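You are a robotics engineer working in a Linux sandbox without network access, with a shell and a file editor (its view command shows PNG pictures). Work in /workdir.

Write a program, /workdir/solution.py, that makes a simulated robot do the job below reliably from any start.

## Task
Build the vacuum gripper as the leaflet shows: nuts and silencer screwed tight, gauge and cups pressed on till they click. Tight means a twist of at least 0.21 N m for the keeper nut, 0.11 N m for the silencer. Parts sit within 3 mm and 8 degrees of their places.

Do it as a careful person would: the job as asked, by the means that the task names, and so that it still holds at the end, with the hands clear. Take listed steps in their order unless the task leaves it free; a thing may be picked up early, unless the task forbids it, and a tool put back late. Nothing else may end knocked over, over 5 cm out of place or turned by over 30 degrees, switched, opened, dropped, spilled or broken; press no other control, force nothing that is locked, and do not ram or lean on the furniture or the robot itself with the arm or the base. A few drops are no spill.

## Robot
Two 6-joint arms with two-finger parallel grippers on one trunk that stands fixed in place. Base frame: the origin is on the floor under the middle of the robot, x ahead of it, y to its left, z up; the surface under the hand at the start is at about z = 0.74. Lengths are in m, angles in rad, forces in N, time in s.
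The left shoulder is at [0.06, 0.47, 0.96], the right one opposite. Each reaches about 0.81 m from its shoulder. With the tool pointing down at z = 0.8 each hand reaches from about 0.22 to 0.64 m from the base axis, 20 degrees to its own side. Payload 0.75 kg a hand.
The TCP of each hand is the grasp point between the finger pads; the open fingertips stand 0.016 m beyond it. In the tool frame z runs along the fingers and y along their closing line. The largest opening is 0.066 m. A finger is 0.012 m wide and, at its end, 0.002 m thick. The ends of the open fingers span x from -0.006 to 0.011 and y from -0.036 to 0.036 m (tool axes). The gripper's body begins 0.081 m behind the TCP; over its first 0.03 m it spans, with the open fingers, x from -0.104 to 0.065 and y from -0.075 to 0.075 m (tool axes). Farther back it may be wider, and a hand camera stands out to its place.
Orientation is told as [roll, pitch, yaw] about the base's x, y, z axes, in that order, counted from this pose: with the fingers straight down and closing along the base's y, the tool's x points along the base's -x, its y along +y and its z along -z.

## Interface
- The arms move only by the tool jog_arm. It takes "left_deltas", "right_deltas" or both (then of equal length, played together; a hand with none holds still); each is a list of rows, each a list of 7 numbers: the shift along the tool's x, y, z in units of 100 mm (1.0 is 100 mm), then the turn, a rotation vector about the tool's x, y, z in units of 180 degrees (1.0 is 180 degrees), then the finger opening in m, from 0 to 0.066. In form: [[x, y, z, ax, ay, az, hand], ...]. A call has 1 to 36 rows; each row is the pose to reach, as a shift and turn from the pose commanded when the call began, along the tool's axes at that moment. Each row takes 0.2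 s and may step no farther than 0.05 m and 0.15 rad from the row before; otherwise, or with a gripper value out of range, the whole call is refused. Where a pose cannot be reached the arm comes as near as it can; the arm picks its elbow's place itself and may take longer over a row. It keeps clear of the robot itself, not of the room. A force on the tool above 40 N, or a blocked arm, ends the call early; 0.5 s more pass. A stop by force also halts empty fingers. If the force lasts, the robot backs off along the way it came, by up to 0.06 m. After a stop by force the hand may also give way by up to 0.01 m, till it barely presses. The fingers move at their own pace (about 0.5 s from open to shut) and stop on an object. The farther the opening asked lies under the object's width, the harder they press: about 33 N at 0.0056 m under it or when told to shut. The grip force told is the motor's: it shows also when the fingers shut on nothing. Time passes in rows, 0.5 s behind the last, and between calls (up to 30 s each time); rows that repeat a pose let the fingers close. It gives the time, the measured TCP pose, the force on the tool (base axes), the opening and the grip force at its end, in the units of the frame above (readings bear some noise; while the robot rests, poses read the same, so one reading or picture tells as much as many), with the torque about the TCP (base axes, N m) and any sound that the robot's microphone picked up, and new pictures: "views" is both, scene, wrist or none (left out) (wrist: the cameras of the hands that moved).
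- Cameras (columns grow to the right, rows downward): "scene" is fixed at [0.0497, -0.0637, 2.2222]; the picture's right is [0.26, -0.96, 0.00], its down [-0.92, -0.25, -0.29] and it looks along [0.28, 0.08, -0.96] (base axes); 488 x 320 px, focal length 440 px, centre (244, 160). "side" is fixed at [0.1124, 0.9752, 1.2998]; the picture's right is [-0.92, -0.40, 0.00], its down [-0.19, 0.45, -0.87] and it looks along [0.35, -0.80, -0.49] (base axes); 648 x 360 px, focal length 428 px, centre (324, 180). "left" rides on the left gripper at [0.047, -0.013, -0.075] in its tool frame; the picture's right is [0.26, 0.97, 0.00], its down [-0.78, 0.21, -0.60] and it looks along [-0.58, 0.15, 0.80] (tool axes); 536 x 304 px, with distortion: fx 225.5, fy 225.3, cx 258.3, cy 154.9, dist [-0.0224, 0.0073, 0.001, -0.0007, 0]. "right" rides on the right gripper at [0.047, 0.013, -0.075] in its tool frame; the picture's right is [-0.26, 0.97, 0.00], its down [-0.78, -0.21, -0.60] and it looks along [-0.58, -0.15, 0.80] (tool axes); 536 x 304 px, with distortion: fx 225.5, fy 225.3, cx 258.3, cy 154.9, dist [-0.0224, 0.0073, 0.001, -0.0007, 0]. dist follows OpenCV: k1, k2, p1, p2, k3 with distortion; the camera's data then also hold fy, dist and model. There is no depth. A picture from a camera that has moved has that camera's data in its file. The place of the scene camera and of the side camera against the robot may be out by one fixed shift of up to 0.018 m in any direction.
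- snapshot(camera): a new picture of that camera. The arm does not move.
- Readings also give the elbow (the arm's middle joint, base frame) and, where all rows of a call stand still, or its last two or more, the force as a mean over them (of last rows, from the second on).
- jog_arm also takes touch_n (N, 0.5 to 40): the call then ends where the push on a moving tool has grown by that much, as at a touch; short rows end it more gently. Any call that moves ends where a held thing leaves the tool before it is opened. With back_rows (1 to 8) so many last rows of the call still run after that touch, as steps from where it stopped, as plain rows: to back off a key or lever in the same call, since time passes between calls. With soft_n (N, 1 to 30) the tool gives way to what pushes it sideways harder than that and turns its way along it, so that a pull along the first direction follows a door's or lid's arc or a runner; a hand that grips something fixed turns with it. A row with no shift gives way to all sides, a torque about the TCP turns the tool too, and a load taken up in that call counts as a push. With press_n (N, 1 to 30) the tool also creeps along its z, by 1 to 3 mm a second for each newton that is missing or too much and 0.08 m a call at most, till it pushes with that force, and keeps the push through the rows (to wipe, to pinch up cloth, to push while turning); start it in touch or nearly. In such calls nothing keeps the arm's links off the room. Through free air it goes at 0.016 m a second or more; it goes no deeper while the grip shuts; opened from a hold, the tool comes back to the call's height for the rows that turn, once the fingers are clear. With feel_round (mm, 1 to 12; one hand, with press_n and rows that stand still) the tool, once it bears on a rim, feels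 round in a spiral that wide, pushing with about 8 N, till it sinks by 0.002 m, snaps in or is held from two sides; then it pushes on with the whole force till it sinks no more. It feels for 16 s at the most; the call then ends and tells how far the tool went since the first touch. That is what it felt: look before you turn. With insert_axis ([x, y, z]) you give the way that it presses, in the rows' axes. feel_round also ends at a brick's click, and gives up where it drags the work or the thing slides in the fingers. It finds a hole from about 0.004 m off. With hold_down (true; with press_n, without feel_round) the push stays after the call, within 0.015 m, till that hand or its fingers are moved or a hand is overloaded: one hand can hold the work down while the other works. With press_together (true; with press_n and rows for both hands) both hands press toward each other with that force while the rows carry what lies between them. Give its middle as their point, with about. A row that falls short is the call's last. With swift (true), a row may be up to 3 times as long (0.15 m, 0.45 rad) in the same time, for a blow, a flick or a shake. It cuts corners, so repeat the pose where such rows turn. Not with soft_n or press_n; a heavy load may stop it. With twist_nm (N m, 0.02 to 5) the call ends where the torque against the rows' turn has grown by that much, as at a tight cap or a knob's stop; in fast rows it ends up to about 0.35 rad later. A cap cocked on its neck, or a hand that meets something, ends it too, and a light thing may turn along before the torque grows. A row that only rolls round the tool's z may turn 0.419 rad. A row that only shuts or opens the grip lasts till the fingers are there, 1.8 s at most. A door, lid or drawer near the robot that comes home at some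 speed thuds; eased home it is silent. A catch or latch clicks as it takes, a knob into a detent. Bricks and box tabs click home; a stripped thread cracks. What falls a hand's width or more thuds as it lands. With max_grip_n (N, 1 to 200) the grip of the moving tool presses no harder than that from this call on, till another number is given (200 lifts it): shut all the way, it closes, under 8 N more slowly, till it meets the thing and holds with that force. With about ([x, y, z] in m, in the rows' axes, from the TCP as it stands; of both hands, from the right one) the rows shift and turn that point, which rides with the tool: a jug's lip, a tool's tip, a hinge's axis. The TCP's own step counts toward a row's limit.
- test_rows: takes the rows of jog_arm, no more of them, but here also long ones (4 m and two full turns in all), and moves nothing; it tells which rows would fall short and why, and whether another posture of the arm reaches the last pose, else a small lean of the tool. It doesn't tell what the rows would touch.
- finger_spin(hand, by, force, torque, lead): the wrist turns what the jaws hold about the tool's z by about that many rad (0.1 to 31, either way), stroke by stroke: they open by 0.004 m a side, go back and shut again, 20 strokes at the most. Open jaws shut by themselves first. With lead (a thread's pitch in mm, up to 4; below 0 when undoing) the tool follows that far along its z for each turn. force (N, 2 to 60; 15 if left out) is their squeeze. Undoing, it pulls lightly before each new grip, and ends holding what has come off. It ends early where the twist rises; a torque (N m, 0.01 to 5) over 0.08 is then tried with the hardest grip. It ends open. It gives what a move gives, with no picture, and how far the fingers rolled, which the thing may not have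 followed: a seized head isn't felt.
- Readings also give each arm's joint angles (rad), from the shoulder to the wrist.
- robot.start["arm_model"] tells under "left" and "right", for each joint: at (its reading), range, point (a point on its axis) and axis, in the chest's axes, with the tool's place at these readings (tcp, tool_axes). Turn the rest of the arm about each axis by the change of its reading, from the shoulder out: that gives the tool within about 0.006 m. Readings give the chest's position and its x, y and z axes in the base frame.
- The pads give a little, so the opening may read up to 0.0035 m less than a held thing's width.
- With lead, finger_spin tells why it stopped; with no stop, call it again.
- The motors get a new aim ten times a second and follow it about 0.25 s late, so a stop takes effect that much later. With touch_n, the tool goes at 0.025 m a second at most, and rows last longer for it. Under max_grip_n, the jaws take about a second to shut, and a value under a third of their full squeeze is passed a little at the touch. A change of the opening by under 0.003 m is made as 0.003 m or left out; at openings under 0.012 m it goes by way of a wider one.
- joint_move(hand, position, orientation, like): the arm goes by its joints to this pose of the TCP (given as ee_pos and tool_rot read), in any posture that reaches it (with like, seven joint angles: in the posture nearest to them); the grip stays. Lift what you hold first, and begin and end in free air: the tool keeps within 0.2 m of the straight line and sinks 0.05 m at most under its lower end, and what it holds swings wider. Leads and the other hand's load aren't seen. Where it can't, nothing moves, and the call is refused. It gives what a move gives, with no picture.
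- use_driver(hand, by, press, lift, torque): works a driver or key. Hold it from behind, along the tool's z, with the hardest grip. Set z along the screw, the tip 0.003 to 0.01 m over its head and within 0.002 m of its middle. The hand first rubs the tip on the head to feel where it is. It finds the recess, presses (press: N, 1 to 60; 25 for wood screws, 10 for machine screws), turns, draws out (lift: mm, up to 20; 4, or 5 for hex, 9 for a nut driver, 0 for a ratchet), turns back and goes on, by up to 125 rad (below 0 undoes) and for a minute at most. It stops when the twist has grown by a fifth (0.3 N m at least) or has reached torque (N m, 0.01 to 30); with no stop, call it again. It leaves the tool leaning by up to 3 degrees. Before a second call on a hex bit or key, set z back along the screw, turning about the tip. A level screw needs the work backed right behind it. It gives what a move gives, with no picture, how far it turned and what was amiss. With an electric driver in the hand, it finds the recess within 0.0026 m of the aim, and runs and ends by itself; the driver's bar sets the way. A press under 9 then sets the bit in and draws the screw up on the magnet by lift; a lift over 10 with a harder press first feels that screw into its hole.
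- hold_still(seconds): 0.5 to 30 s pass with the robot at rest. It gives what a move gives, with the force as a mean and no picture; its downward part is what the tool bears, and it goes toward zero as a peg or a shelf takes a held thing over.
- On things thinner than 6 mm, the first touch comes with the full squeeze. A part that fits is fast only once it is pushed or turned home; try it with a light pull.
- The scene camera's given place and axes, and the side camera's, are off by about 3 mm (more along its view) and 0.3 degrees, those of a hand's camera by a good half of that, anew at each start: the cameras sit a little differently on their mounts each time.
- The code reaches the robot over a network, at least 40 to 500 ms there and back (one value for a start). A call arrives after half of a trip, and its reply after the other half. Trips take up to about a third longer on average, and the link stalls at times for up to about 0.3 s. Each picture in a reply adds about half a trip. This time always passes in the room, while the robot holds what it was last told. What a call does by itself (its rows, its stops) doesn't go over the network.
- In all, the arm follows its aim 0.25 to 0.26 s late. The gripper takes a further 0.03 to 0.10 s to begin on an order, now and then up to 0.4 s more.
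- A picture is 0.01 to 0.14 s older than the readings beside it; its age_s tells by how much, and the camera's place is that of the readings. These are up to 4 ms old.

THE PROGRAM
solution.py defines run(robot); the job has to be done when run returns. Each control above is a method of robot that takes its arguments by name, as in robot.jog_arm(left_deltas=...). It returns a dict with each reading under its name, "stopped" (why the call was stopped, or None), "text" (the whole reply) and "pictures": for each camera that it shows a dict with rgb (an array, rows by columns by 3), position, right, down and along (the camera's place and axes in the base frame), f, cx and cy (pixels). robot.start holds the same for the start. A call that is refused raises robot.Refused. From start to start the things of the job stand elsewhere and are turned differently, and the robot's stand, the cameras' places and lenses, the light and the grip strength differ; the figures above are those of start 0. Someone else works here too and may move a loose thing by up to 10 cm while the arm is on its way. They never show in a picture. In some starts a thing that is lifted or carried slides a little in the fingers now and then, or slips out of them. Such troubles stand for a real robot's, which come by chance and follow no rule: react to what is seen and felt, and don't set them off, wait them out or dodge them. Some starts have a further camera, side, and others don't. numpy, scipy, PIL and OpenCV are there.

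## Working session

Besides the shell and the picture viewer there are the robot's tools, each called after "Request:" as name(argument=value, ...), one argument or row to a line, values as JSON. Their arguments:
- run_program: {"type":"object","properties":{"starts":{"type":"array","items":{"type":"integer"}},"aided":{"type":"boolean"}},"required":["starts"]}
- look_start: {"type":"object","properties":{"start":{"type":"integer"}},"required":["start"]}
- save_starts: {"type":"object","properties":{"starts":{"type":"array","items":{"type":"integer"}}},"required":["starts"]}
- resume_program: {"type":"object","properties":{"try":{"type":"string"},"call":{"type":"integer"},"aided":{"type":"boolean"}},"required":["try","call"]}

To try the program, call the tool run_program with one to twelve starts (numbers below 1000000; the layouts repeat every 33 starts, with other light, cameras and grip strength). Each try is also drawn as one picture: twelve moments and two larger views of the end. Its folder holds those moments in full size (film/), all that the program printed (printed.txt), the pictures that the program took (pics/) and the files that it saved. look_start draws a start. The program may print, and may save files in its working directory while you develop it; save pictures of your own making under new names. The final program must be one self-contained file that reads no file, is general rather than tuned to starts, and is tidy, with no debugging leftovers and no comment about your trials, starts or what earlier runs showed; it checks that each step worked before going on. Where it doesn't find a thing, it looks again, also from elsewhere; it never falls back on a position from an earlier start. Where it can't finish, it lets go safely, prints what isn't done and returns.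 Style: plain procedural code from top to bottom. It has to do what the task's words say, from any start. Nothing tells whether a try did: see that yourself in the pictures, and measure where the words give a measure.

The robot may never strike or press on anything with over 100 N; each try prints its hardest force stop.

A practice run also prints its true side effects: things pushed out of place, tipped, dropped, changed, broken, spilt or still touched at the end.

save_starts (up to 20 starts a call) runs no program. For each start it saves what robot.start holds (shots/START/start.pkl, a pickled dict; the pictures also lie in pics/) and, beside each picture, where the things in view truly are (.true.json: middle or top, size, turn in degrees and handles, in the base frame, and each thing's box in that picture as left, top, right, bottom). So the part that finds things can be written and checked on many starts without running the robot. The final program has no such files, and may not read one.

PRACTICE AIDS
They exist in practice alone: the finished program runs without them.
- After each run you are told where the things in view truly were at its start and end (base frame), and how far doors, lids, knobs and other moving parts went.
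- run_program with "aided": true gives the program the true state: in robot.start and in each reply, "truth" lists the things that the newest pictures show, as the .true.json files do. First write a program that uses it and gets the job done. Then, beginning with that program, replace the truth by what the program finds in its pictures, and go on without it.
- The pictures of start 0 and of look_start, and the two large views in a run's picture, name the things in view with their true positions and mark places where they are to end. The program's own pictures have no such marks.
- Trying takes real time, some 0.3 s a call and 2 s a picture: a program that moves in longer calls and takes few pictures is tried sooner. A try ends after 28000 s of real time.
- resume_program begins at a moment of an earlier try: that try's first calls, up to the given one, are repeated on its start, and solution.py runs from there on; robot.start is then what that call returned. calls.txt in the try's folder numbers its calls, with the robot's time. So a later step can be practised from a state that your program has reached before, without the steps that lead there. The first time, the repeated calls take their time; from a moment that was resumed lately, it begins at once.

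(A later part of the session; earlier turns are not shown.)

```bash
cd /workdir; cat src/d_motion.py src/e_calibrate.py src/f_plan.py
```

```text
# ------------------------------------------------------------------- moving

def note_reply(reply):
    for arm in world["arms"]:
        arm["q"] = np.array(reply[arm["name"] + "_joint angles"])[JOINTS]
        arm["opening"] = reply[arm["name"] + "_opening"]
    world["reply"] = reply
    return reply


def send(arm, commands, **options):
    """Commands the joints through these angles, one row each or more where a step is too long."""
    poses, last = [], arm["command"]
    for command in commands:
        shift, angle = apart(forward(arm, last), forward(arm, command))
        n = int(max(shift / 0.046, angle / 0.148)) + 1
        poses += [last + (command - last) * (k + 1) / n for k in range(n)]
        last = command
    for first in range(0, len(poses), 36):
        origin = inverse(forward(arm, arm["command"]))
        steps = [origin @ forward(arm, q) for q in poses[first:first + 36]]
        rows = [[*map(float, 10 * D[:3, 3]), *map(float, turn_vector(D[:3, :3]) / math.pi), arm["grip"]] for D in steps]
        reply = note_reply(world["robot"].jog_arm(**{arm["name"] + "_deltas": rows}, **options))
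        arm["command"] = poses[first:first + 36][-1]
        if reply["stopped"]:
            anchor(arm)
            break
    return reply


def anchor(arm):
    """Sets the command held for the arm by its readings; the hand must be free."""
    arm["command"] = arm["q"] - lag(arm["q"], arm["way"])


def follow(arm, path, free=True, wait=0, push=0.0, **options):
    """After wait rows, takes the true joint angles along the path, leading each joint by its friction and bearing down by push (N)."""
    commands, mark = [arm["command"]] * wait, arm["q"]
    for q in np.array(path) - arm["offsets"]:
        moving = abs(q - mark) > 0.0012
        arm["way"] = np.where(moving, np.sign(q - mark), arm["way"])
        mark = np.where(moving, q, mark)
        commands.append(mark - lag(q, arm["way"]) - push * jacobian(arm, q)[2] / STIFFNESS)
    reply = send(arm, commands, **options)
    if free:
        anchor(arm)
    return reply


def paced(arm, corners, speed):
    """Rows along a line of joint angles at speed (m/s), easing in and out."""
    fine = np.vstack([np.linspace(a, b, 12)[1:] for a, b in zip(corners, corners[1:])])
    fine = np.vstack([corners[0], fine])
    poses = [forward(arm, q) for q in fine]
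    steps = [max(d / (0.2 * speed), a / min(0.12, 0.8 * speed)) for d, a in map(apart, poses, poses[1:])]
    along = np.concatenate([[0], np.cumsum(steps) + 1e-9 * np.arange(1, len(fine))])
    n = math.ceil(along[-1] + 1)
    pace = np.minimum(np.minimum(np.arange(n) + 1, n - np.arange(n) - 0.4) / 2, 1)
    marks = np.cumsum(pace) / pace.sum() * along[-1]
    return np.column_stack([np.interp(marks, along, column) for column in fine.T])


def move(arm, corners, speed=0.18, **options):
    return follow(arm, paced(arm, [arm["q"] + arm["offsets"], *corners], speed), **options)


def slide(arm, shift, tip, speed=0.03, rest=0, free=True, **options):
    """Shifts the point tip of the tool with no commanded turn, allowing for the play that friction gives each joint."""
    q, command, way = arm["q"] + arm["offsets"], arm["command"], arm["way"]
    origin, aim, play = apply(forward(arm, q), tip), forward(arm, command), 0.9 * friction(q)
    n = int(np.linalg.norm(shift) / (0.2 * speed)) + 1
    sent, commands = np.zeros(3), []
    for k in range(n):
        goal, best = origin + np.asarray(shift) * (k + 1) / n, None
        for _ in range(25):
            trial = solve(arm, shifted(aim, sent))
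            if trial is None:
                break
            change = trial - command + sag(trial) - sag(command)
            taken = np.clip(way + change / play, -1, 1)
            moved = q + change - (taken - way) * play
            miss = goal - apply(forward(arm, moved), tip)
            if best is None or np.linalg.norm(miss) < best[0]:
                best = np.linalg.norm(miss), sent, trial, taken, moved
            if best[0] < 0.00005:
                break
            sent = sent + 0.7 * miss
        if best:
            _, sent, command, way, q = best
        commands.append(command)
    arm["way"] = way
    reply = send(arm, commands + commands[-1:] * rest, **options)
    if free:
        anchor(arm)
    return reply


def loaded(arm, T, wrench, point):
    """The command under which the tool, held at T, bears with this force and torque at point."""
    q = solve(arm, T)
    if q is None:
        return arm["command"]
    return q - arm["offsets"] - lag(q, arm["way"]) + jacobian(arm, q, point).T @ wrench / STIFFNESS


def set_grip(arm, opening, rows=1, **options):
    arm["grip"] = float(np.clip(opening, 0, OPEN))
    return send(arm, [arm["command"]] * rows, **options)
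# ------------------------------- the hands' cameras, and the arms' true places

ARM_DOUBT = np.array([0.02, 0.01, 0.015, 0.055, 0.022, 0.02] + [0.0017] * 3 + [0.0035] * 3)
DOUBT = np.concatenate([[0.012, 0.012, 0.001, 0.005], ARM_DOUBT, ARM_DOUBT])


def spread_about(centre, pivot, shift, angle):
    """Six ways in which a body at centre may be off: by shifts, and by turns about pivot."""
    spread = np.diag([shift] * 3 + [angle] * 3).astype(float)
    spread[:3, 3:] = np.cross(np.eye(3) * angle, centre - pivot).T
    return spread


def square_root(covariance):
    values, vectors = np.linalg.eigh(covariance)
    return vectors * np.sqrt(np.maximum(values, 1e-14))


def look(arm):
    """A picture of the hand's camera with the fingers masked, and the camera's true pose."""
    view = make_view(arm["name"], world["robot"].snapshot(camera=arm["name"])["pictures"][arm["name"]])
    for side in (-1, 1):
        for points in (BLADE, KNUCKLE):
            mask_hull(view, apply(inverse(arm["mount"]), (points + [0, arm["opening"] / 2, 0]) * [1, side, 1]), 3)
    view.update(T=hand_pose(arm) @ arm["mount"], q=arm["q"].copy(), arm=arm)
    return view


def expectation(arm, q, body):
    """A body's pose in the hand's camera, and how it moves with the arm's twelve errors."""
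    tool, axes, points = chain(arm, q + arm["offsets"])
    camera = tool @ arm["mount"]
    back, centre = camera[:3, :3].T, body[:3, 3]
    shifts = np.vstack([np.cross(axes, centre - points), tool[:3, :3].T, np.cross(tool[:3, :3].T, centre - camera[:3, 3])])
    turns = np.vstack([axes, np.zeros((3, 3)), tool[:3, :3].T])
    J = np.zeros((6, len(DOUBT)))
    J[:, arm["slot"]] = -np.vstack([back @ shifts.T, back @ turns.T])
    return inverse(camera) @ body, J, back


def plate_expectation(arm, q):
    T, J, back = expectation(arm, q, world["plate"])
    J[:3, :3], J[3:, 3] = back, back[:, 2]
    return T, J, spread_about(T[:3, 3], np.zeros(3), 0.0004, 0.0016)


def calibrate():
    """Solves for the plate's place, the joints' offsets and the cameras' mounts from all sightings of the plate."""
    for _ in range(3):
        H, g = np.diag(DOUBT ** -2.0), -world["errors"] / DOUBT ** 2
        for arm, q, found in world["sightings"]:
            T, J, noise = plate_expectation(arm, q)
            miss = np.concatenate([found["T"][:3, 3] - T[:3, 3], turn_vector(found["T"][:3, :3] @ T[:3, :3].T)])
            W = found["information"] @ np.linalg.inv(np.eye(6) + noise @ noise.T @ found["information"])
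            if found.setdefault("rounds", 0) > 1:
                W = W / (1 + miss @ W @ miss / 20)
            found["rounds"] += 1
            H, g = H + J.T @ W @ J, g + J.T @ W @ miss
        world["errors"] = errors = world["errors"] + np.linalg.solve(H, g)
        world["plate"] = pose(world["plate guess"] + errors[:3], about_z(errors[3]))
        for arm in world["arms"]:
            own = errors[arm["slot"]]
            arm["offsets"], arm["mount"] = own[:6], nudged(arm["given mount"], own[6:], arm["given mount"][:3, 3])
    world["doubt"] = np.linalg.inv(H)


def sight_plate(view, others=(), tries=2):
    """Fits the plate with what is built on it to a hand's picture, and learns from it; None where it is not seen."""
    arm = view["arm"]
    T, J, noise = plate_expectation(arm, view["q"])
    found = fit(view, world["built"], T, square_root(2 * J @ world["doubt"] @ J.T + 2 * noise @ noise.T), others, tries)
    if not found or found["match"] < 0.5 or found["count"] < 20 or found["surprise"] > 25:
        return None
    world["sightings"].append((arm, view["q"], found))
    calibrate()
    view["T"] = world["plate"] @ inverse(found["T"])
    return found
# ------------------------------------------------------ keeping the hand clear

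GRIP = np.array([0.0025, 0.0, 0.007])
TRAVEL = 0.92
PARK = np.array([-1.2, -0.45, 2.0, 0.0, 1.59, 0.0])
LEANS = np.radians(np.arange(0, 46, 5))


def box_skin(x0, x1, y0, y1, z0, z1):
    """Points about 11 mm apart on a box's sides and front, given in mm."""
    axes = [np.linspace(a, b, int(abs(b - a) / 11) + 2) for a, b in ((x0, x1), (y0, y1), (z0, z1))]
    x, y, z = (grid.ravel() for grid in np.meshgrid(*axes))
    return np.column_stack([x, y, z])[(x == x0) | (x == x1) | (y == y0) | (y == y1) | (z == z1)] / 1000


def finger_skin():
    rings = []
    for z in range(16, -76, -9):
        low, high = np.interp(-z, [-16, 40, 75], [-3, -18, -25]), np.interp(-z, [-16, 40, 60], [8, 24, 34])
        rings.append(box_skin(low, high, 0, np.interp(-z, [-16, 40, 60], [3, 20, 32]), z, z + 1e-3))
    skin = np.vstack(rings)
    return np.unique(skin.round(4), axis=0)


FINGER = finger_skin()
BODY = np.vstack([box_skin(-30, 30, -75, 75, -111, -81), box_skin(-104, -30, -26, 26, -125, -81),
                  box_skin(30, 65, -28, 28, -100, -72), box_skin(-35, 35, -40, 40, -170, -111)])


def hand_skin(opening):
    finger = FINGER + [0, opening / 2, 0]
    return np.vstack([finger, finger * [1, -1, 1], BODY])


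def block(T, half_x, half_y, radius, top):
    """An upright box with rounded corners: its middle, the way it is turned, its half sizes and its top."""
    return [T[0, 3], T[1, 3], *unit(T[:2, 0]), half_x, half_y, radius, top]


def part_blocks(part):
    T, kind = part["T"], part["kind"]
    if T[2, 2] > 0.9:
        return [block(T, 0, half, radius + part["doubt"], T[2, 3] + top) for half, radius, top in kind["steps"]]
    middle, (half, radius, _) = apply(T, UP * kind["height"] / 2), kind["steps"][0]
    return [block(pose(middle), 0, 0, math.hypot(half + radius, kind["height"] / 2) + part["doubt"], middle[2] + radius)]


def blocks(skip=None):
    """All that the hand has to keep clear of, but for the part skip."""
    plate = world["plate"]
    rows = [block(plate, 2, 2, 0, TABLE - 0.002), block(plate, 0.062, 0.145, 0, plate[2, 3]), block(plate, 0.081, 0.167, 0, TABLE + 0.032),
            block(plate @ at_mm(0, -118), 0, 0, 0.0125, plate[2, 3] + 0.0055), block(plate @ at_mm(0, 118), 0, 0, 0.008, plate[2, 3] + 0.013)]
    rows += [block(plate @ at_mm(x, 0), 0, 0, 0.005, plate[2, 3] + 0.021) for x in (40, -40)] + world["furniture"]
    for part in world["parts"]:
        if part is not skip and part["T"] is not None:
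            rows += part_blocks(part)
    return np.array(rows)


def gaps(points, rows):
    """Each point's distance from each block."""
    x, y, c, s, half_x, half_y, radius, top = rows.T
    dx, dy = points[:, :1] - x, points[:, 1:2] - y
    u, v = abs(c * dx + s * dy) - half_x, abs(c * dy - s * dx) - half_y
    side = np.hypot(np.maximum(u, 0), np.maximum(v, 0)) + np.minimum(np.maximum(u, v), 0) - radius
    over = points[:, 2:] - top
    return np.hypot(np.maximum(side, 0), np.maximum(over, 0)) + np.minimum(np.maximum(side, over), 0)


def clearance(T, skin, rows):
    """The least distance of the points skin, carried by T, from the blocks; fingertips may come close to what is under them."""
    points = apply(T, skin)
    rows = rows[gaps(T[None, :3, 3], rows)[0] < 0.24]
    low = points[:, 2] < rows[:, 7].max(initial=0) + 0.05
    if not low.any():
        return 0.05
    leave = 0.008 * np.outer(skin[low, 2] > -0.012, rows[:, 7] < T[2, 3] - 0.008)
    return min(0.05, (gaps(points[low], rows) + leave).min())


def strain(q):
    """How awkward a posture is; infinite where it is out of bounds."""
    if q is None or not (0.58 < q[2] < 2.8 and 0.3 < q[4] < 2.1 and abs(q[3]) < 1.4 and abs(q[5]) < 2.7 and q[1] < 1.15):
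        return math.inf
    return 2 * max(0.0, 1.0 - q[2]) + 0.4 * q[3] ** 2 + 0.05 * q[5] ** 2 + max(0.0, 0.6 - q[4])


def bearing(arm, point):
    return math.atan2(point[1] - arm["shoulder"][1], point[0] - arm["shoulder"][0])


def grips_of(kind, leans=LEANS):
    """The ways in which a part can lie in the hand, as (cost, pose in the tool's frame)."""
    grips = []
    for along in (0.0, -0.02, -0.038) if kind["name"] == "bar" else (0.0,):
        for lean in leans:
            R = hand_axes(math.pi / 2, lean)
            grips.append((lean ** 2 - 25 * along, inverse(pose([0, along, kind["hold"]] - R @ GRIP, R))))
    return grips


def alike(arm, kind, T):
    """The frames that give the same part as T does, with their x level."""
    if kind["name"] == "bar":
        return [T, T @ pose(np.zeros(3), about_z(math.pi))]
    if abs(T[2, 2]) > 0.9:
        upright = np.eye(3) if T[2, 2] > 0 else DOWN
        return [pose(T[:3, 3], about_z(bearing(arm, T[:3, 3]) + a) @ upright) for a in np.radians(np.arange(-210, 31, 10))]
    x = unit(np.cross(UP, T[:3, 2]))
    return [pose(T[:3, 3], np.column_stack([s * x, np.cross(T[:3, 2], s * x), T[:3, 2]])) for s in (1, -1)]


def stance_cost(arm, T, skin, rows, rise):
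    """The cost of bringing the hand down by rise to T."""
    cost = max(strain(solve(arm, T)), strain(solve(arm, shifted(T, rise * UP))))
    gap = clearance(T, skin, rows) if cost < math.inf else 0
    return cost + (0.008 / gap) ** 2 if gap > 0.002 else math.inf


def stances(arm, kind, T, grips, margin, rows, wanted=None, rise=0.05):
    """For each grip that can hold a part at T, by its number, the least cost and the part's frame that goes with it."""
    skin, frames, best = hand_skin(min(OPEN, kind["width"] + margin)), alike(arm, kind, T), {}
    if np.linalg.norm(T[:2, 3] - arm["shoulder"][:2]) > 0.8:
        return best
    for number in range(len(grips)) if wanted is None else wanted:
        tools = [frame @ inverse(grips[number][1]) for frame in frames]
        for least, k in sorted((strain(solve(arm, tool)), k) for k, tool in enumerate(tools) if tool[2, 2] < -0.5):
            if least + 0.1 < best.get(number, (math.inf,))[0]:
                cost = stance_cost(arm, tools[k], skin, rows, rise)
                if cost < best.get(number, (math.inf,))[0]:
                    best[number] = cost, frames[k]
    return best


def best_carry(arm, grips, gets, puts):
    """The cheapest way to take a part by one of gets and set it down by one of puts."""
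    carries = [{"cost": grips[n][0] + gets[n][0] + puts[n][0], "arm": arm, "grip": grips[n][1], "from": gets[n][1], "to": puts[n][1]}
               for n in gets if n in puts]
    return min(carries, key=lambda carry: carry["cost"], default={"cost": math.inf})


def free_spots(part, arms, count):
    """Places on the table, well apart, where the part can stand free and these arms reach it."""
    x, y = np.meshgrid(np.arange(world["table edge"] + 0.04, 0.68, 0.02), np.arange(-0.5, 0.51, 0.02))
    points = np.column_stack([x.ravel(), y.ravel(), np.full(x.size, TABLE + 0.003)])
    half, radius, _ = part["kind"]["steps"].max(0)
    rows, spots = blocks(part)[1:], []
    far = np.max([np.linalg.norm(points[:, :2] - arm["shoulder"][:2], axis=1) for arm in arms], 0)
    for yaw in np.radians([0, 25, -25, 50, -50, 90] if half else [0]):
        way = half * about_z(yaw)[:, 1]
        room = np.min([gaps(points + s * way, rows).min(1) for s in np.linspace(-1, 1, 7 if half else 1)], 0) - radius
        room = np.minimum(room, points[:, 0] - abs(way[0]) - radius - world["table edge"] + 0.01)
        cost = 0.04 / np.maximum(room, 1e-4) + 25 * np.maximum(0, far - 0.57) + 2 * abs(far - 0.45)
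        spots += [(cost[k], pose(points[k] - 0.003 * UP, about_z(yaw))) for k in np.flatnonzero((room > 0.012) & (far < 0.75))]
    chosen = []
    for _, T in sorted(spots, key=lambda spot: spot[0]):
        if len(chosen) < count and all(np.linalg.norm(T[:3, 3] - S[:3, 3]) > 0.045 or abs(T[1, 0] - S[1, 0]) > 0.1 for S in chosen):
            chosen.append(T)
    return chosen


def plan_part(kind, seat):
    """The loose part of this kind that is best brought to seat, and its first carry: to the seat, or to a place on the way."""
    grips, arms = grips_of(kind), world["arms"]
    puts = [stances(arm, kind, seat, grips, 0.008, blocks(), rise=kind["entry"] + 0.025) for arm in arms]
    plans, loose = [], [part for part in world["parts"] if part["kind"] is kind and not part["built"]]
    gets = [[stances(arm, kind, part["T"], grips, 0.02, blocks(part)) for arm in arms] for part in loose]
    for part, own in zip(loose, gets):
        for arm, get, put in zip(arms, own, puts):
            carry = best_carry(arm, grips, get, put)
            plans.append((carry["cost"], part, dict(carry, final=True)))
    if min(plan[0] for plan in plans) > 3.0:
        least = lambda options: min((cost + grips[n][0] for n, (cost, _) in options.items()), default=math.inf)
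        pairs = [(least(get) + least(put), k, i, j) for k, own in enumerate(gets) for i, get in enumerate(own) for j, put in enumerate(puts)]
        for cost, k, i, j in sorted(pairs)[:2]:
            part, rows = loose[k], blocks(loose[k])
            for spot in free_spots(part, [arms[i], arms[j]], 24 if kind["name"] == "bar" else 8) if cost < math.inf else ():
                second = best_carry(arms[j], grips, stances(arms[j], kind, spot, grips, 0.02, rows, puts[j]), puts[j])
                if second["cost"] < math.inf:
                    first = best_carry(arms[i], grips, gets[k][i], stances(arms[i], kind, spot, grips, 0.012, rows, gets[k][i]))
                    plans.append((first["cost"] + second["cost"] + 1.0, part, dict(first, final=False)))
    cost, part, carry = min(plans, key=lambda plan: plan[0])
    return (part, carry) if cost < math.inf else (None, None)


def raised(arm, T, height, back=0.0):
    """Joint angles for T lifted to height, drawn toward the shoulder by back, or by more where reach asks for it."""
    inward = unit((arm["shoulder"] - T[:3, 3]) * [1, 1, 0])
    for draw in np.arange(back, back + 0.1, 0.005):
        q = solve(arm, shifted(T, draw * inward + UP * max(0.0, height - T[2, 3])))
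        if q is not None and q[2] > 0.52:
            return q
    return solve(arm, T)


def travel(arm, goal, **options):
    """Up from where the hand is, across clear of everything, and down to the joint angles goal."""
    here, there, rows = hand_pose(arm), forward(arm, goal), blocks(arm["held"])
    skin = hand_skin(max(arm["grip"], arm["opening"]))[::2]
    if arm["held"]:
        half, radius, _ = arm["held"]["kind"]["steps"].max(0) * 1000
        skin = np.vstack([skin, apply(arm["in hand"], box_skin(-radius, radius, -half - radius, half + radius, -1, 0))])
    routes = []
    for height, back in ((TRAVEL, 0), (TRAVEL, 0.05), (TRAVEL + 0.04, 0.05), (TRAVEL + 0.04, 0.12), (TRAVEL + 0.09, 0.2)):
        corners = [raised(arm, here, TRAVEL), raised(arm, here, height, back), raised(arm, there, height, back), raised(arm, there, TRAVEL)]
        way = np.vstack([np.linspace(a, b, int(abs(a - b).max() / 0.06) + 2) for a, b in zip(corners, corners[1:])])
        ends = min(clearance(forward(arm, q), skin, rows) for q in (way[0], way[-1]))
        routes.append((min(clearance(forward(arm, q), skin, rows) for q in way), corners))
        if routes[-1][0] > min(0.025, ends - 0.002):
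            break
    corners = max(routes, key=lambda route: route[0])[1]
    rising = [raised(arm, here, z) for z in np.arange(here[2, 3] + 0.025, TRAVEL, 0.025)]
    sinking = [raised(arm, there, z) for z in np.arange(there[2, 3] + 0.025, TRAVEL, 0.025)]
    return move(arm, rising + corners + sinking[::-1] + [goal], **options)
```

```bash
cd /workdir; cat src/g_handle.py src/h_screw.py src/i_survey.py
```

```text
# --------------------------------------------------------- taking and placing

def bodies(view, skip=None):
    """The plate and the parts near the camera, which may hide things from it."""
    back = inverse(view["T"])
    near = [part for part in world["parts"] if part["T"] is not None and part is not skip
            and np.linalg.norm(part["T"][:3, 3] - view["T"][:3, 3]) < 0.25]
    return [(PLATE[0][0], back @ world["plate"])] + [(shape, back @ part["T"] @ local) for part in near for shape, local in part["kind"]["model"]]


def spread_in(R, shifts, turns):
    """Ways in which a body may be off along and about the axes R."""
    spread = np.zeros((6, 6))
    spread[:3, :3], spread[3:, 3:] = R * shifts, R * turns
    return spread[:, np.concatenate([shifts, turns]) > 0]


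def sight_part(view, part, doubt):
    """Fits a loose part to a picture near its expected place; gives the fit, with its place under 'place', or None."""
    yaw = 10 * doubt if part["kind"]["name"] == "bar" else 0
    spread = spread_in(view["T"][:3, :3].T, [doubt, doubt, 0.0015], [0.003, 0.003, yaw])
    found = fit(view, part["kind"]["model"], inverse(view["T"]) @ part["T"], spread, bodies(view, part), 4)
    if found:
        found["place"] = view["T"] @ found["T"]
        show(view, [(part["kind"]["model"], found["T"])], "part")  # dev
    return found


def sight_held(view):
    """Fits the held part to the picture, first as it was gripped and then as if it had slid, and notes how it lies."""
    arm = view["arm"]
    back, kind = inverse(arm["mount"]), arm["held"]["kind"]
    T, fits = back @ arm["in hand"], []
    for shift, angle, tries in ((0.0007, 0.005, 0), (0.0025, 0.06, 3)):
        spread = spread_in(back[:3, :3], [shift, 0.0008, shift], [0.004, angle, 0.004])
        spread[:3] += np.cross(spread[3:].T, T[:3, 3] - apply(back, GRIP)).T
        fits.append(fit(view, kind["model"], T, spread, (), tries))
    firm, slid = fits
    found = slid if slid and (not firm or slid["match"] > firm["match"] + 0.12) else firm
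    say("  held", fs(firm), "|", fs(slid), "SLID" * (found is slid), found and change(arm["in hand"], arm["mount"] @ found["T"]), slid and change(arm["in hand"], arm["mount"] @ slid["T"]))  # dev
    if found and found["match"] > 0.45:
        arm["in hand"] = arm["mount"] @ found["T"]
        return found
    return None


def steer(arm, T, tip, slack):
    """Brings the tool's point tip to its place under T, and turns the tool only where it is off by more than slack."""
    here = hand_pose(arm)
    if apart(here, T)[1] > slack and solve(arm, T) is not None:
        return move(arm, [solve(arm, T)], 0.06)
    return slide(arm, apply(T, tip) - apply(here, tip), tip, rest=1)


def make_way(arm):
    for other in world["arms"]:
        if other is not arm and abs(other["q"] - PARK).max() > 0.2:
            travel(other, PARK)


def take(part, carry):
    """Grips a loose part as planned and lifts it."""
    arm, kind, back = carry["arm"], part["kind"], inverse(carry["grip"])
    make_way(arm)
    part["T"], arm["grip"] = carry["from"], min(OPEN, kind["width"] + 0.02)
    travel(arm, solve(arm, shifted(part["T"] @ back, 0.045 * UP)))
    rise, doubt = 0.045, max(0.006, part["doubt"])
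    for _ in range(6):
        found = sight_part(look(arm), part, doubt)
        if found and found["match"] > 0.3:
            part["T"], doubt = found["place"], 0.001
        goal = part["T"] @ back
        miss = apply(goal, GRIP) - apply(hand_pose(arm), GRIP)
        say("take", kind["name"], fs(found), "miss", mm(miss), "turn", mm(apart(hand_pose(arm), goal)[1], 0))  # dev
        if np.linalg.norm(miss) < 0.0013:
            break
        if rise < 0.04 or apart(hand_pose(arm), goal)[1] < 0.05:
            rise = 0.018 if rise > 0.04 else 0.0
        steer(arm, shifted(goal, rise * UP), GRIP, 0.05 if rise > 0.04 else 1)
    set_grip(arm, 0)
    say("closed", mm(arm["opening"]))  # dev
    lies = inverse(hand_pose(arm)) @ part["T"]
    lies[1, 3] = 0
    arm["held"], arm["in hand"], part["T"] = part, lies, None
    slide(arm, 0.03 * UP, GRIP, 0.06)
    sight_held(look(arm))


def held_pose(arm):
    return hand_pose(arm) @ arm["in hand"]


def matched(kind, seat, T):
    """The frame of a part in seat that lies nearest to T."""
    if kind["name"] == "bar":
        return seat
    return pose(seat[:3, 3], about_z(math.atan2(T[1, 0], T[0, 0])))


def let_go(arm, T, margin):
    """Opens the hand on the part at T and rises from it."""
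    part, arm["held"] = arm["held"], None
    part["T"] = T
    set_grip(arm, part["kind"]["width"] + margin)
    anchor(arm)
    slide(arm, 0.03 * UP, GRIP, 0.06)


def set_down(carry):
    """Stands the held part on the table."""
    arm = carry["arm"]
    travel(arm, solve(arm, shifted(carry["to"], 0.02 * UP) @ inverse(arm["in hand"])))
    sight_held(look(arm))
    foot = arm["in hand"][:3, 3]
    slide(arm, carry["to"][:3, 3] + 0.004 * UP - held_pose(arm)[:3, 3], foot)
    slide(arm, (TABLE - 0.003 - held_pose(arm)[2, 3]) * UP, foot, 0.015, rest=1, free=False)
    say("set down", mm(held_pose(arm)[:3, 3]), *forces(arm))  # dev
    part, T = arm["held"], held_pose(arm)
    let_go(arm, pose([*T[:2, 3], TABLE], about_z(math.atan2(T[1, 0], T[0, 0]))), 0.012)
    found = sight_part(look(arm), part, 0.002)
    say("stands", fs(found))  # dev


def offer(arm, seat):
    """Looks at the held part and the plate; gives the part's pose and the pose that it is to have."""
    view, kind = look(arm), arm["held"]["kind"]
    sight_held(view)
    T = inverse(arm["mount"]) @ arm["in hand"]
    local = inverse(world["plate"]) @ seat
    found = sight_plate(view, [(shape, T @ place) for shape, place in kind["model"]] + bodies(view)[1:])
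    show(view, [(kind["model"], T)] + ([(world["built"], found["T"])] if found else []), "offer")  # dev
    seat = held_pose(arm) @ inverse(view["T"] @ T) @ world["plate"] @ local
    T = held_pose(arm)
    goal = pose(seat[:3, 3], seat[:3, :3] @ (np.eye(3) if kind["name"] == "bar" else about_z(math.atan2(*(seat[:3, :3].T @ T[:3, 0])[1::-1]))))
    say("offer", fs(found), "miss", mm(goal[:3, 3] - T[:3, 3]), "turn", mm(turn_vector(goal[:3, :3] @ T[:3, :3].T), 0), truth_of(kind["name"], T[:3, 3]))  # dev
    return T, goal


def line_up(carry):
    """Brings the held part to just above where it enters its seat; gives the tool's pose for the part when home."""
    arm, kind = carry["arm"], carry["arm"]["held"]["kind"]
    local, slack = inverse(world["plate"]) @ carry["to"], 0.012 if kind["name"] == "bar" else 0.035
    rise = 0.028 if kind["name"] == "bar" else 0.018
    travel(arm, solve(arm, shifted(carry["to"], (kind["entry"] + rise) * UP) @ inverse(arm["in hand"])))
    for k in range(9):
        T, goal = offer(arm, world["plate"] @ local)
        if rise < 0.004 and np.linalg.norm((goal - T)[:2, 3]) < 0.0005:
            break
        turning = rise > 0.01 and k < 3 and apart(T, goal)[1] > slack
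        if not turning:
            rise = 0.008 if rise > 0.01 else 0.003
        steer(arm, shifted(goal, (kind["entry"] + rise) * UP) @ inverse(arm["in hand"]), arm["in hand"][:3, 3], 0 if turning else 1)
    return shifted(hand_pose(arm), (goal - T)[:3, 3])


def height_over(arm, home):
    return apply(hand_pose(arm), GRIP)[2] - apply(home, GRIP)[2]


def bear(arm, T, force, rows=1, **options):
    """Commands the tool to the pose T with a downward push of force (N) on top."""
    q = solve(arm, T)
    if q is None:
        return world["reply"]
    arm["way"] = np.clip((q - arm["offsets"] - arm["q"]) / 0.001, -1, 1)
    return send(arm, [loaded(arm, T, np.array([0, 0, -force, 0, 0, 0]), apply(T, GRIP))] * rows, **options)


def press(arm, home, limit, force=0.0, floor=-0.004, watch=None):
    """Sinks along the upright line through the tool's pose home, pushing ever harder up to limit (N) where it is held up."""
    trim, height = np.zeros(3), height_over(arm, home)
    while force <= limit and height > floor:
        off = (apply(hand_pose(arm), GRIP) - apply(home, GRIP)) * [1, 1, 0]
        trim = np.clip(trim - 0.5 * off, -0.003, 0.003)
        reply = bear(arm, shifted(home, (height - 0.0015) * UP + trim), force)
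        sunk, height = height - height_over(arm, home), height_over(arm, home)
        say("press %.1f h" % force, mm(height), "trim", mm(trim[:2]), "d", change(shifted(home, height * UP), hand_pose(arm)), *forces(arm))  # dev
        watch and watch()  # dev
        if reply["stopped"]:
            break
        force += float(np.clip(1.5 - 1000 * sunk, -1, 1.5)) + (0.1 * force if sunk < 0.0002 else 0)
    return force
# ------------------------------------------------------------------ screwing

def arcs_of(arm, kind, seat, grips, rows):
    """For each grip, by its number, the widest turn that the hand can give a part on its seat, and the part's frame where it begins."""
    skin, arcs = hand_skin(kind["width"] + 0.016), {}
    frames = alike(arm, kind, seat)[::-1]
    for number, (_, grip) in enumerate(grips):
        run = 0
        for k, frame in enumerate(frames):
            tool = frame @ inverse(grip)
            q = solve(arm, tool)
            run = run + 1 if strain(q) < math.inf and q[2] > 0.7 and q[4] > 0.45 and clearance(tool, skin, rows) > 0.005 else 0
            if run > 2 and (run - 1) * math.radians(10) > arcs.get(number, (0,))[0]:
                arcs[number] = (run - 1) * math.radians(10), frames[k + 1 - run]
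    return arcs


def swing(arm, T, axis, angle, sink=0.0, pace=0.135, **options):
    """Turns the tool from T about the upright through axis while it sinks."""
    n = int(abs(angle) / pace) + 2
    steps = np.minimum(np.minimum(np.arange(n) + 0.6, n - np.arange(n) - 0.4), 1)
    path = [solve(arm, nudged(T, s * np.array([0, 0, -sink, 0, 0, angle]), axis)) for s in np.cumsum(steps) / steps.sum()]
    return follow(arm, [q for q in path if q is not None] or [arm["q"] + arm["offsets"]], **options)
# ------------------------------------------------------------ finding the parts

def find_table(view):
    """Notes the outline of the table's top."""
    grid = level_grid([0.5, 0.0], 0.9)
    blue = cv2.morphologyEx(np.uint8(from_above(view, SHADE["table"], grid) > 0.6), cv2.MORPH_OPEN, np.ones((5, 5)))
    _, labels, stats, _ = cv2.connectedComponentsWithStats(cv2.dilate(blue, np.ones((7, 7))))
    top = grid[(labels == 1 + np.argmax(stats[1:, cv2.CC_STAT_AREA])) & (blue > 0)]
    world["table"] = cv2.approxPolyDP(cv2.convexHull(np.float32(top[:, :2])), 0.004, True)[:, 0].astype(float)


def find_plate(view):
    """The plate's pose as the scene camera has it, or None."""
    back, fits = inverse(view["T"]), []
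    spread = spread_in(back[:3, :3], [0.005, 0.005, 0.008], [0, 0, 0.05])
    for _, T in seek(view, MANIFOLD, [0.45, 0.0], 0.5, 3)[:2]:
        for half_turn in (0, math.pi):
            found = fit(view, world["built"], back @ pose([*T[:2, 3], PLATE_TOP], T[:3, :3] @ about_z(half_turn)), spread, (), 4)
            if found and found["match"] > 0.3:
                T = view["T"] @ found["T"]
                opening = sample(view["rgb"], pixels(view, apply(found["T"], [(0, -0.118, 0.004), (0, 0.118, 0.01)]))).sum(1)
                fits.append((found["count"] * (1 + 0.1 * np.sign(opening[1] - opening[0])), T))
    return max(fits, key=lambda f: f[0])[1] if fits else None


def find_furniture(view):
    """Notes the leaflet, which leans back from its front edge, and other pale things that are no parts."""
    world["furniture"], world["covers"] = [block(pose(np.zeros(3)), 0.17, 0.6, 0, 0.83)], []
    grid = level_grid([0.5, 0.0], 0.8) + 0.012 * UP
    pale = cv2.morphologyEx(np.uint8((from_above(view, SHADE["grey"], grid) > 0.6) & (inset(grid) > 0.01)), cv2.MORPH_OPEN, np.ones((2, 2)))
    for contour in cv2.findContours(pale, cv2.RETR_EXTERNAL, cv2.CHAIN_APPROX_SIMPLE)[0]:
        hull = cv2.convexHull(np.float32(grid[contour[:, 0, 1], contour[:, 0, 0], :2]))
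        centre, sizes, angle = cv2.minAreaRect(hull)
        if max(sizes) > 0.25 and min(sizes) > 0.06:
            corners = cv2.approxPolyDP(hull, 0.01, True)[:, 0]
            a, b = max(zip(corners, np.roll(corners, -1, 0)), key=lambda side: side[0][1] - side[1][1])
            front, half = pose([*(a + b) / 2, TABLE], about_z(math.atan2(b[0] - a[0], a[1] - b[1]))), np.linalg.norm(a - b) / 2 + 0.01
            world["furniture"] += [block(front @ at_mm(97 + 13 * k, 0), 0.1, half, 0, TABLE + 0.0225 * (k + 1)) for k in range(14)]
            sheet = apply(front, [(x, y, z) for y in (-half, half) for x, z in ((-0.003, 0), (0.155, 0.27))])
            world["covers"].append((sheet, list(MATERIALS)))
        elif max(sizes) > 0.12:
            T = pose([*centre, TABLE], about_z(math.radians(angle)))
            world["furniture"].append(block(T, sizes[0] / 2, sizes[1] / 2, 0, TABLE + 0.022))
            world["covers"].append((apply(T, box_corners(500 * sizes[0], 500 * sizes[1], 0, 22)), ["grey", "white"]))


def cover_known(view, parts):
    for points, materials in world["covers"]:
        cover(view, points, materials)
    for y in (118, -118):
        cover(view, apply(world["plate"] @ at_mm(0, y), box_corners(12, 12, 0, 8)), ["bronze"])
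    for part in parts:
        cover(view, apply(part["T"], part["kind"]["corners"]))


def survey_parts(view):
    """Checks the loose parts against the scene camera's picture, and looks there for those whose place is not known."""
    cover_known(view, [part for part in world["parts"] if part["built"]])
    for kind in KINDS.values():
        loose = [part for part in world["parts"] if part["kind"] is kind and not part["built"] and part is not held_part()]
        for part in loose:
            if part["T"] is not None and colour_fit(view, kind, part["T"], 0.006)[0] > 0.2:
                cover(view, apply(part["T"], kind["corners"]))
            else:
                part["T"] = None
        lost = [part for part in loose if part["T"] is None]
        for _, T in seek(view, kind, [0.45, 0.0], 0.75, len(lost) + 4) if lost else ():
            score, T = colour_fit(view, kind, T)
            say("scene", kind["name"], "%.2f" % score, mm(T[:3, 3], 0), "%.1f" % T[2, 2]) if lost and score > 0.1 else 0  # dev
            if lost and score > 0.25:
                if not kind["round"]:
                    spread = spread_in(view["T"][:3, :3].T, [0.004, 0.004, 0], [0, 0, 0.08])
                    found = fit(view, kind["model"], inverse(view["T"]) @ T, spread)
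                    T = view["T"] @ found["T"] if found else T
                lost.pop().update(T=T, doubt=0.003, score=score)
                cover(view, apply(T, kind["corners"]))


def held_part():
    return next((arm["held"] for arm in world["arms"] if arm["held"]), None)
```

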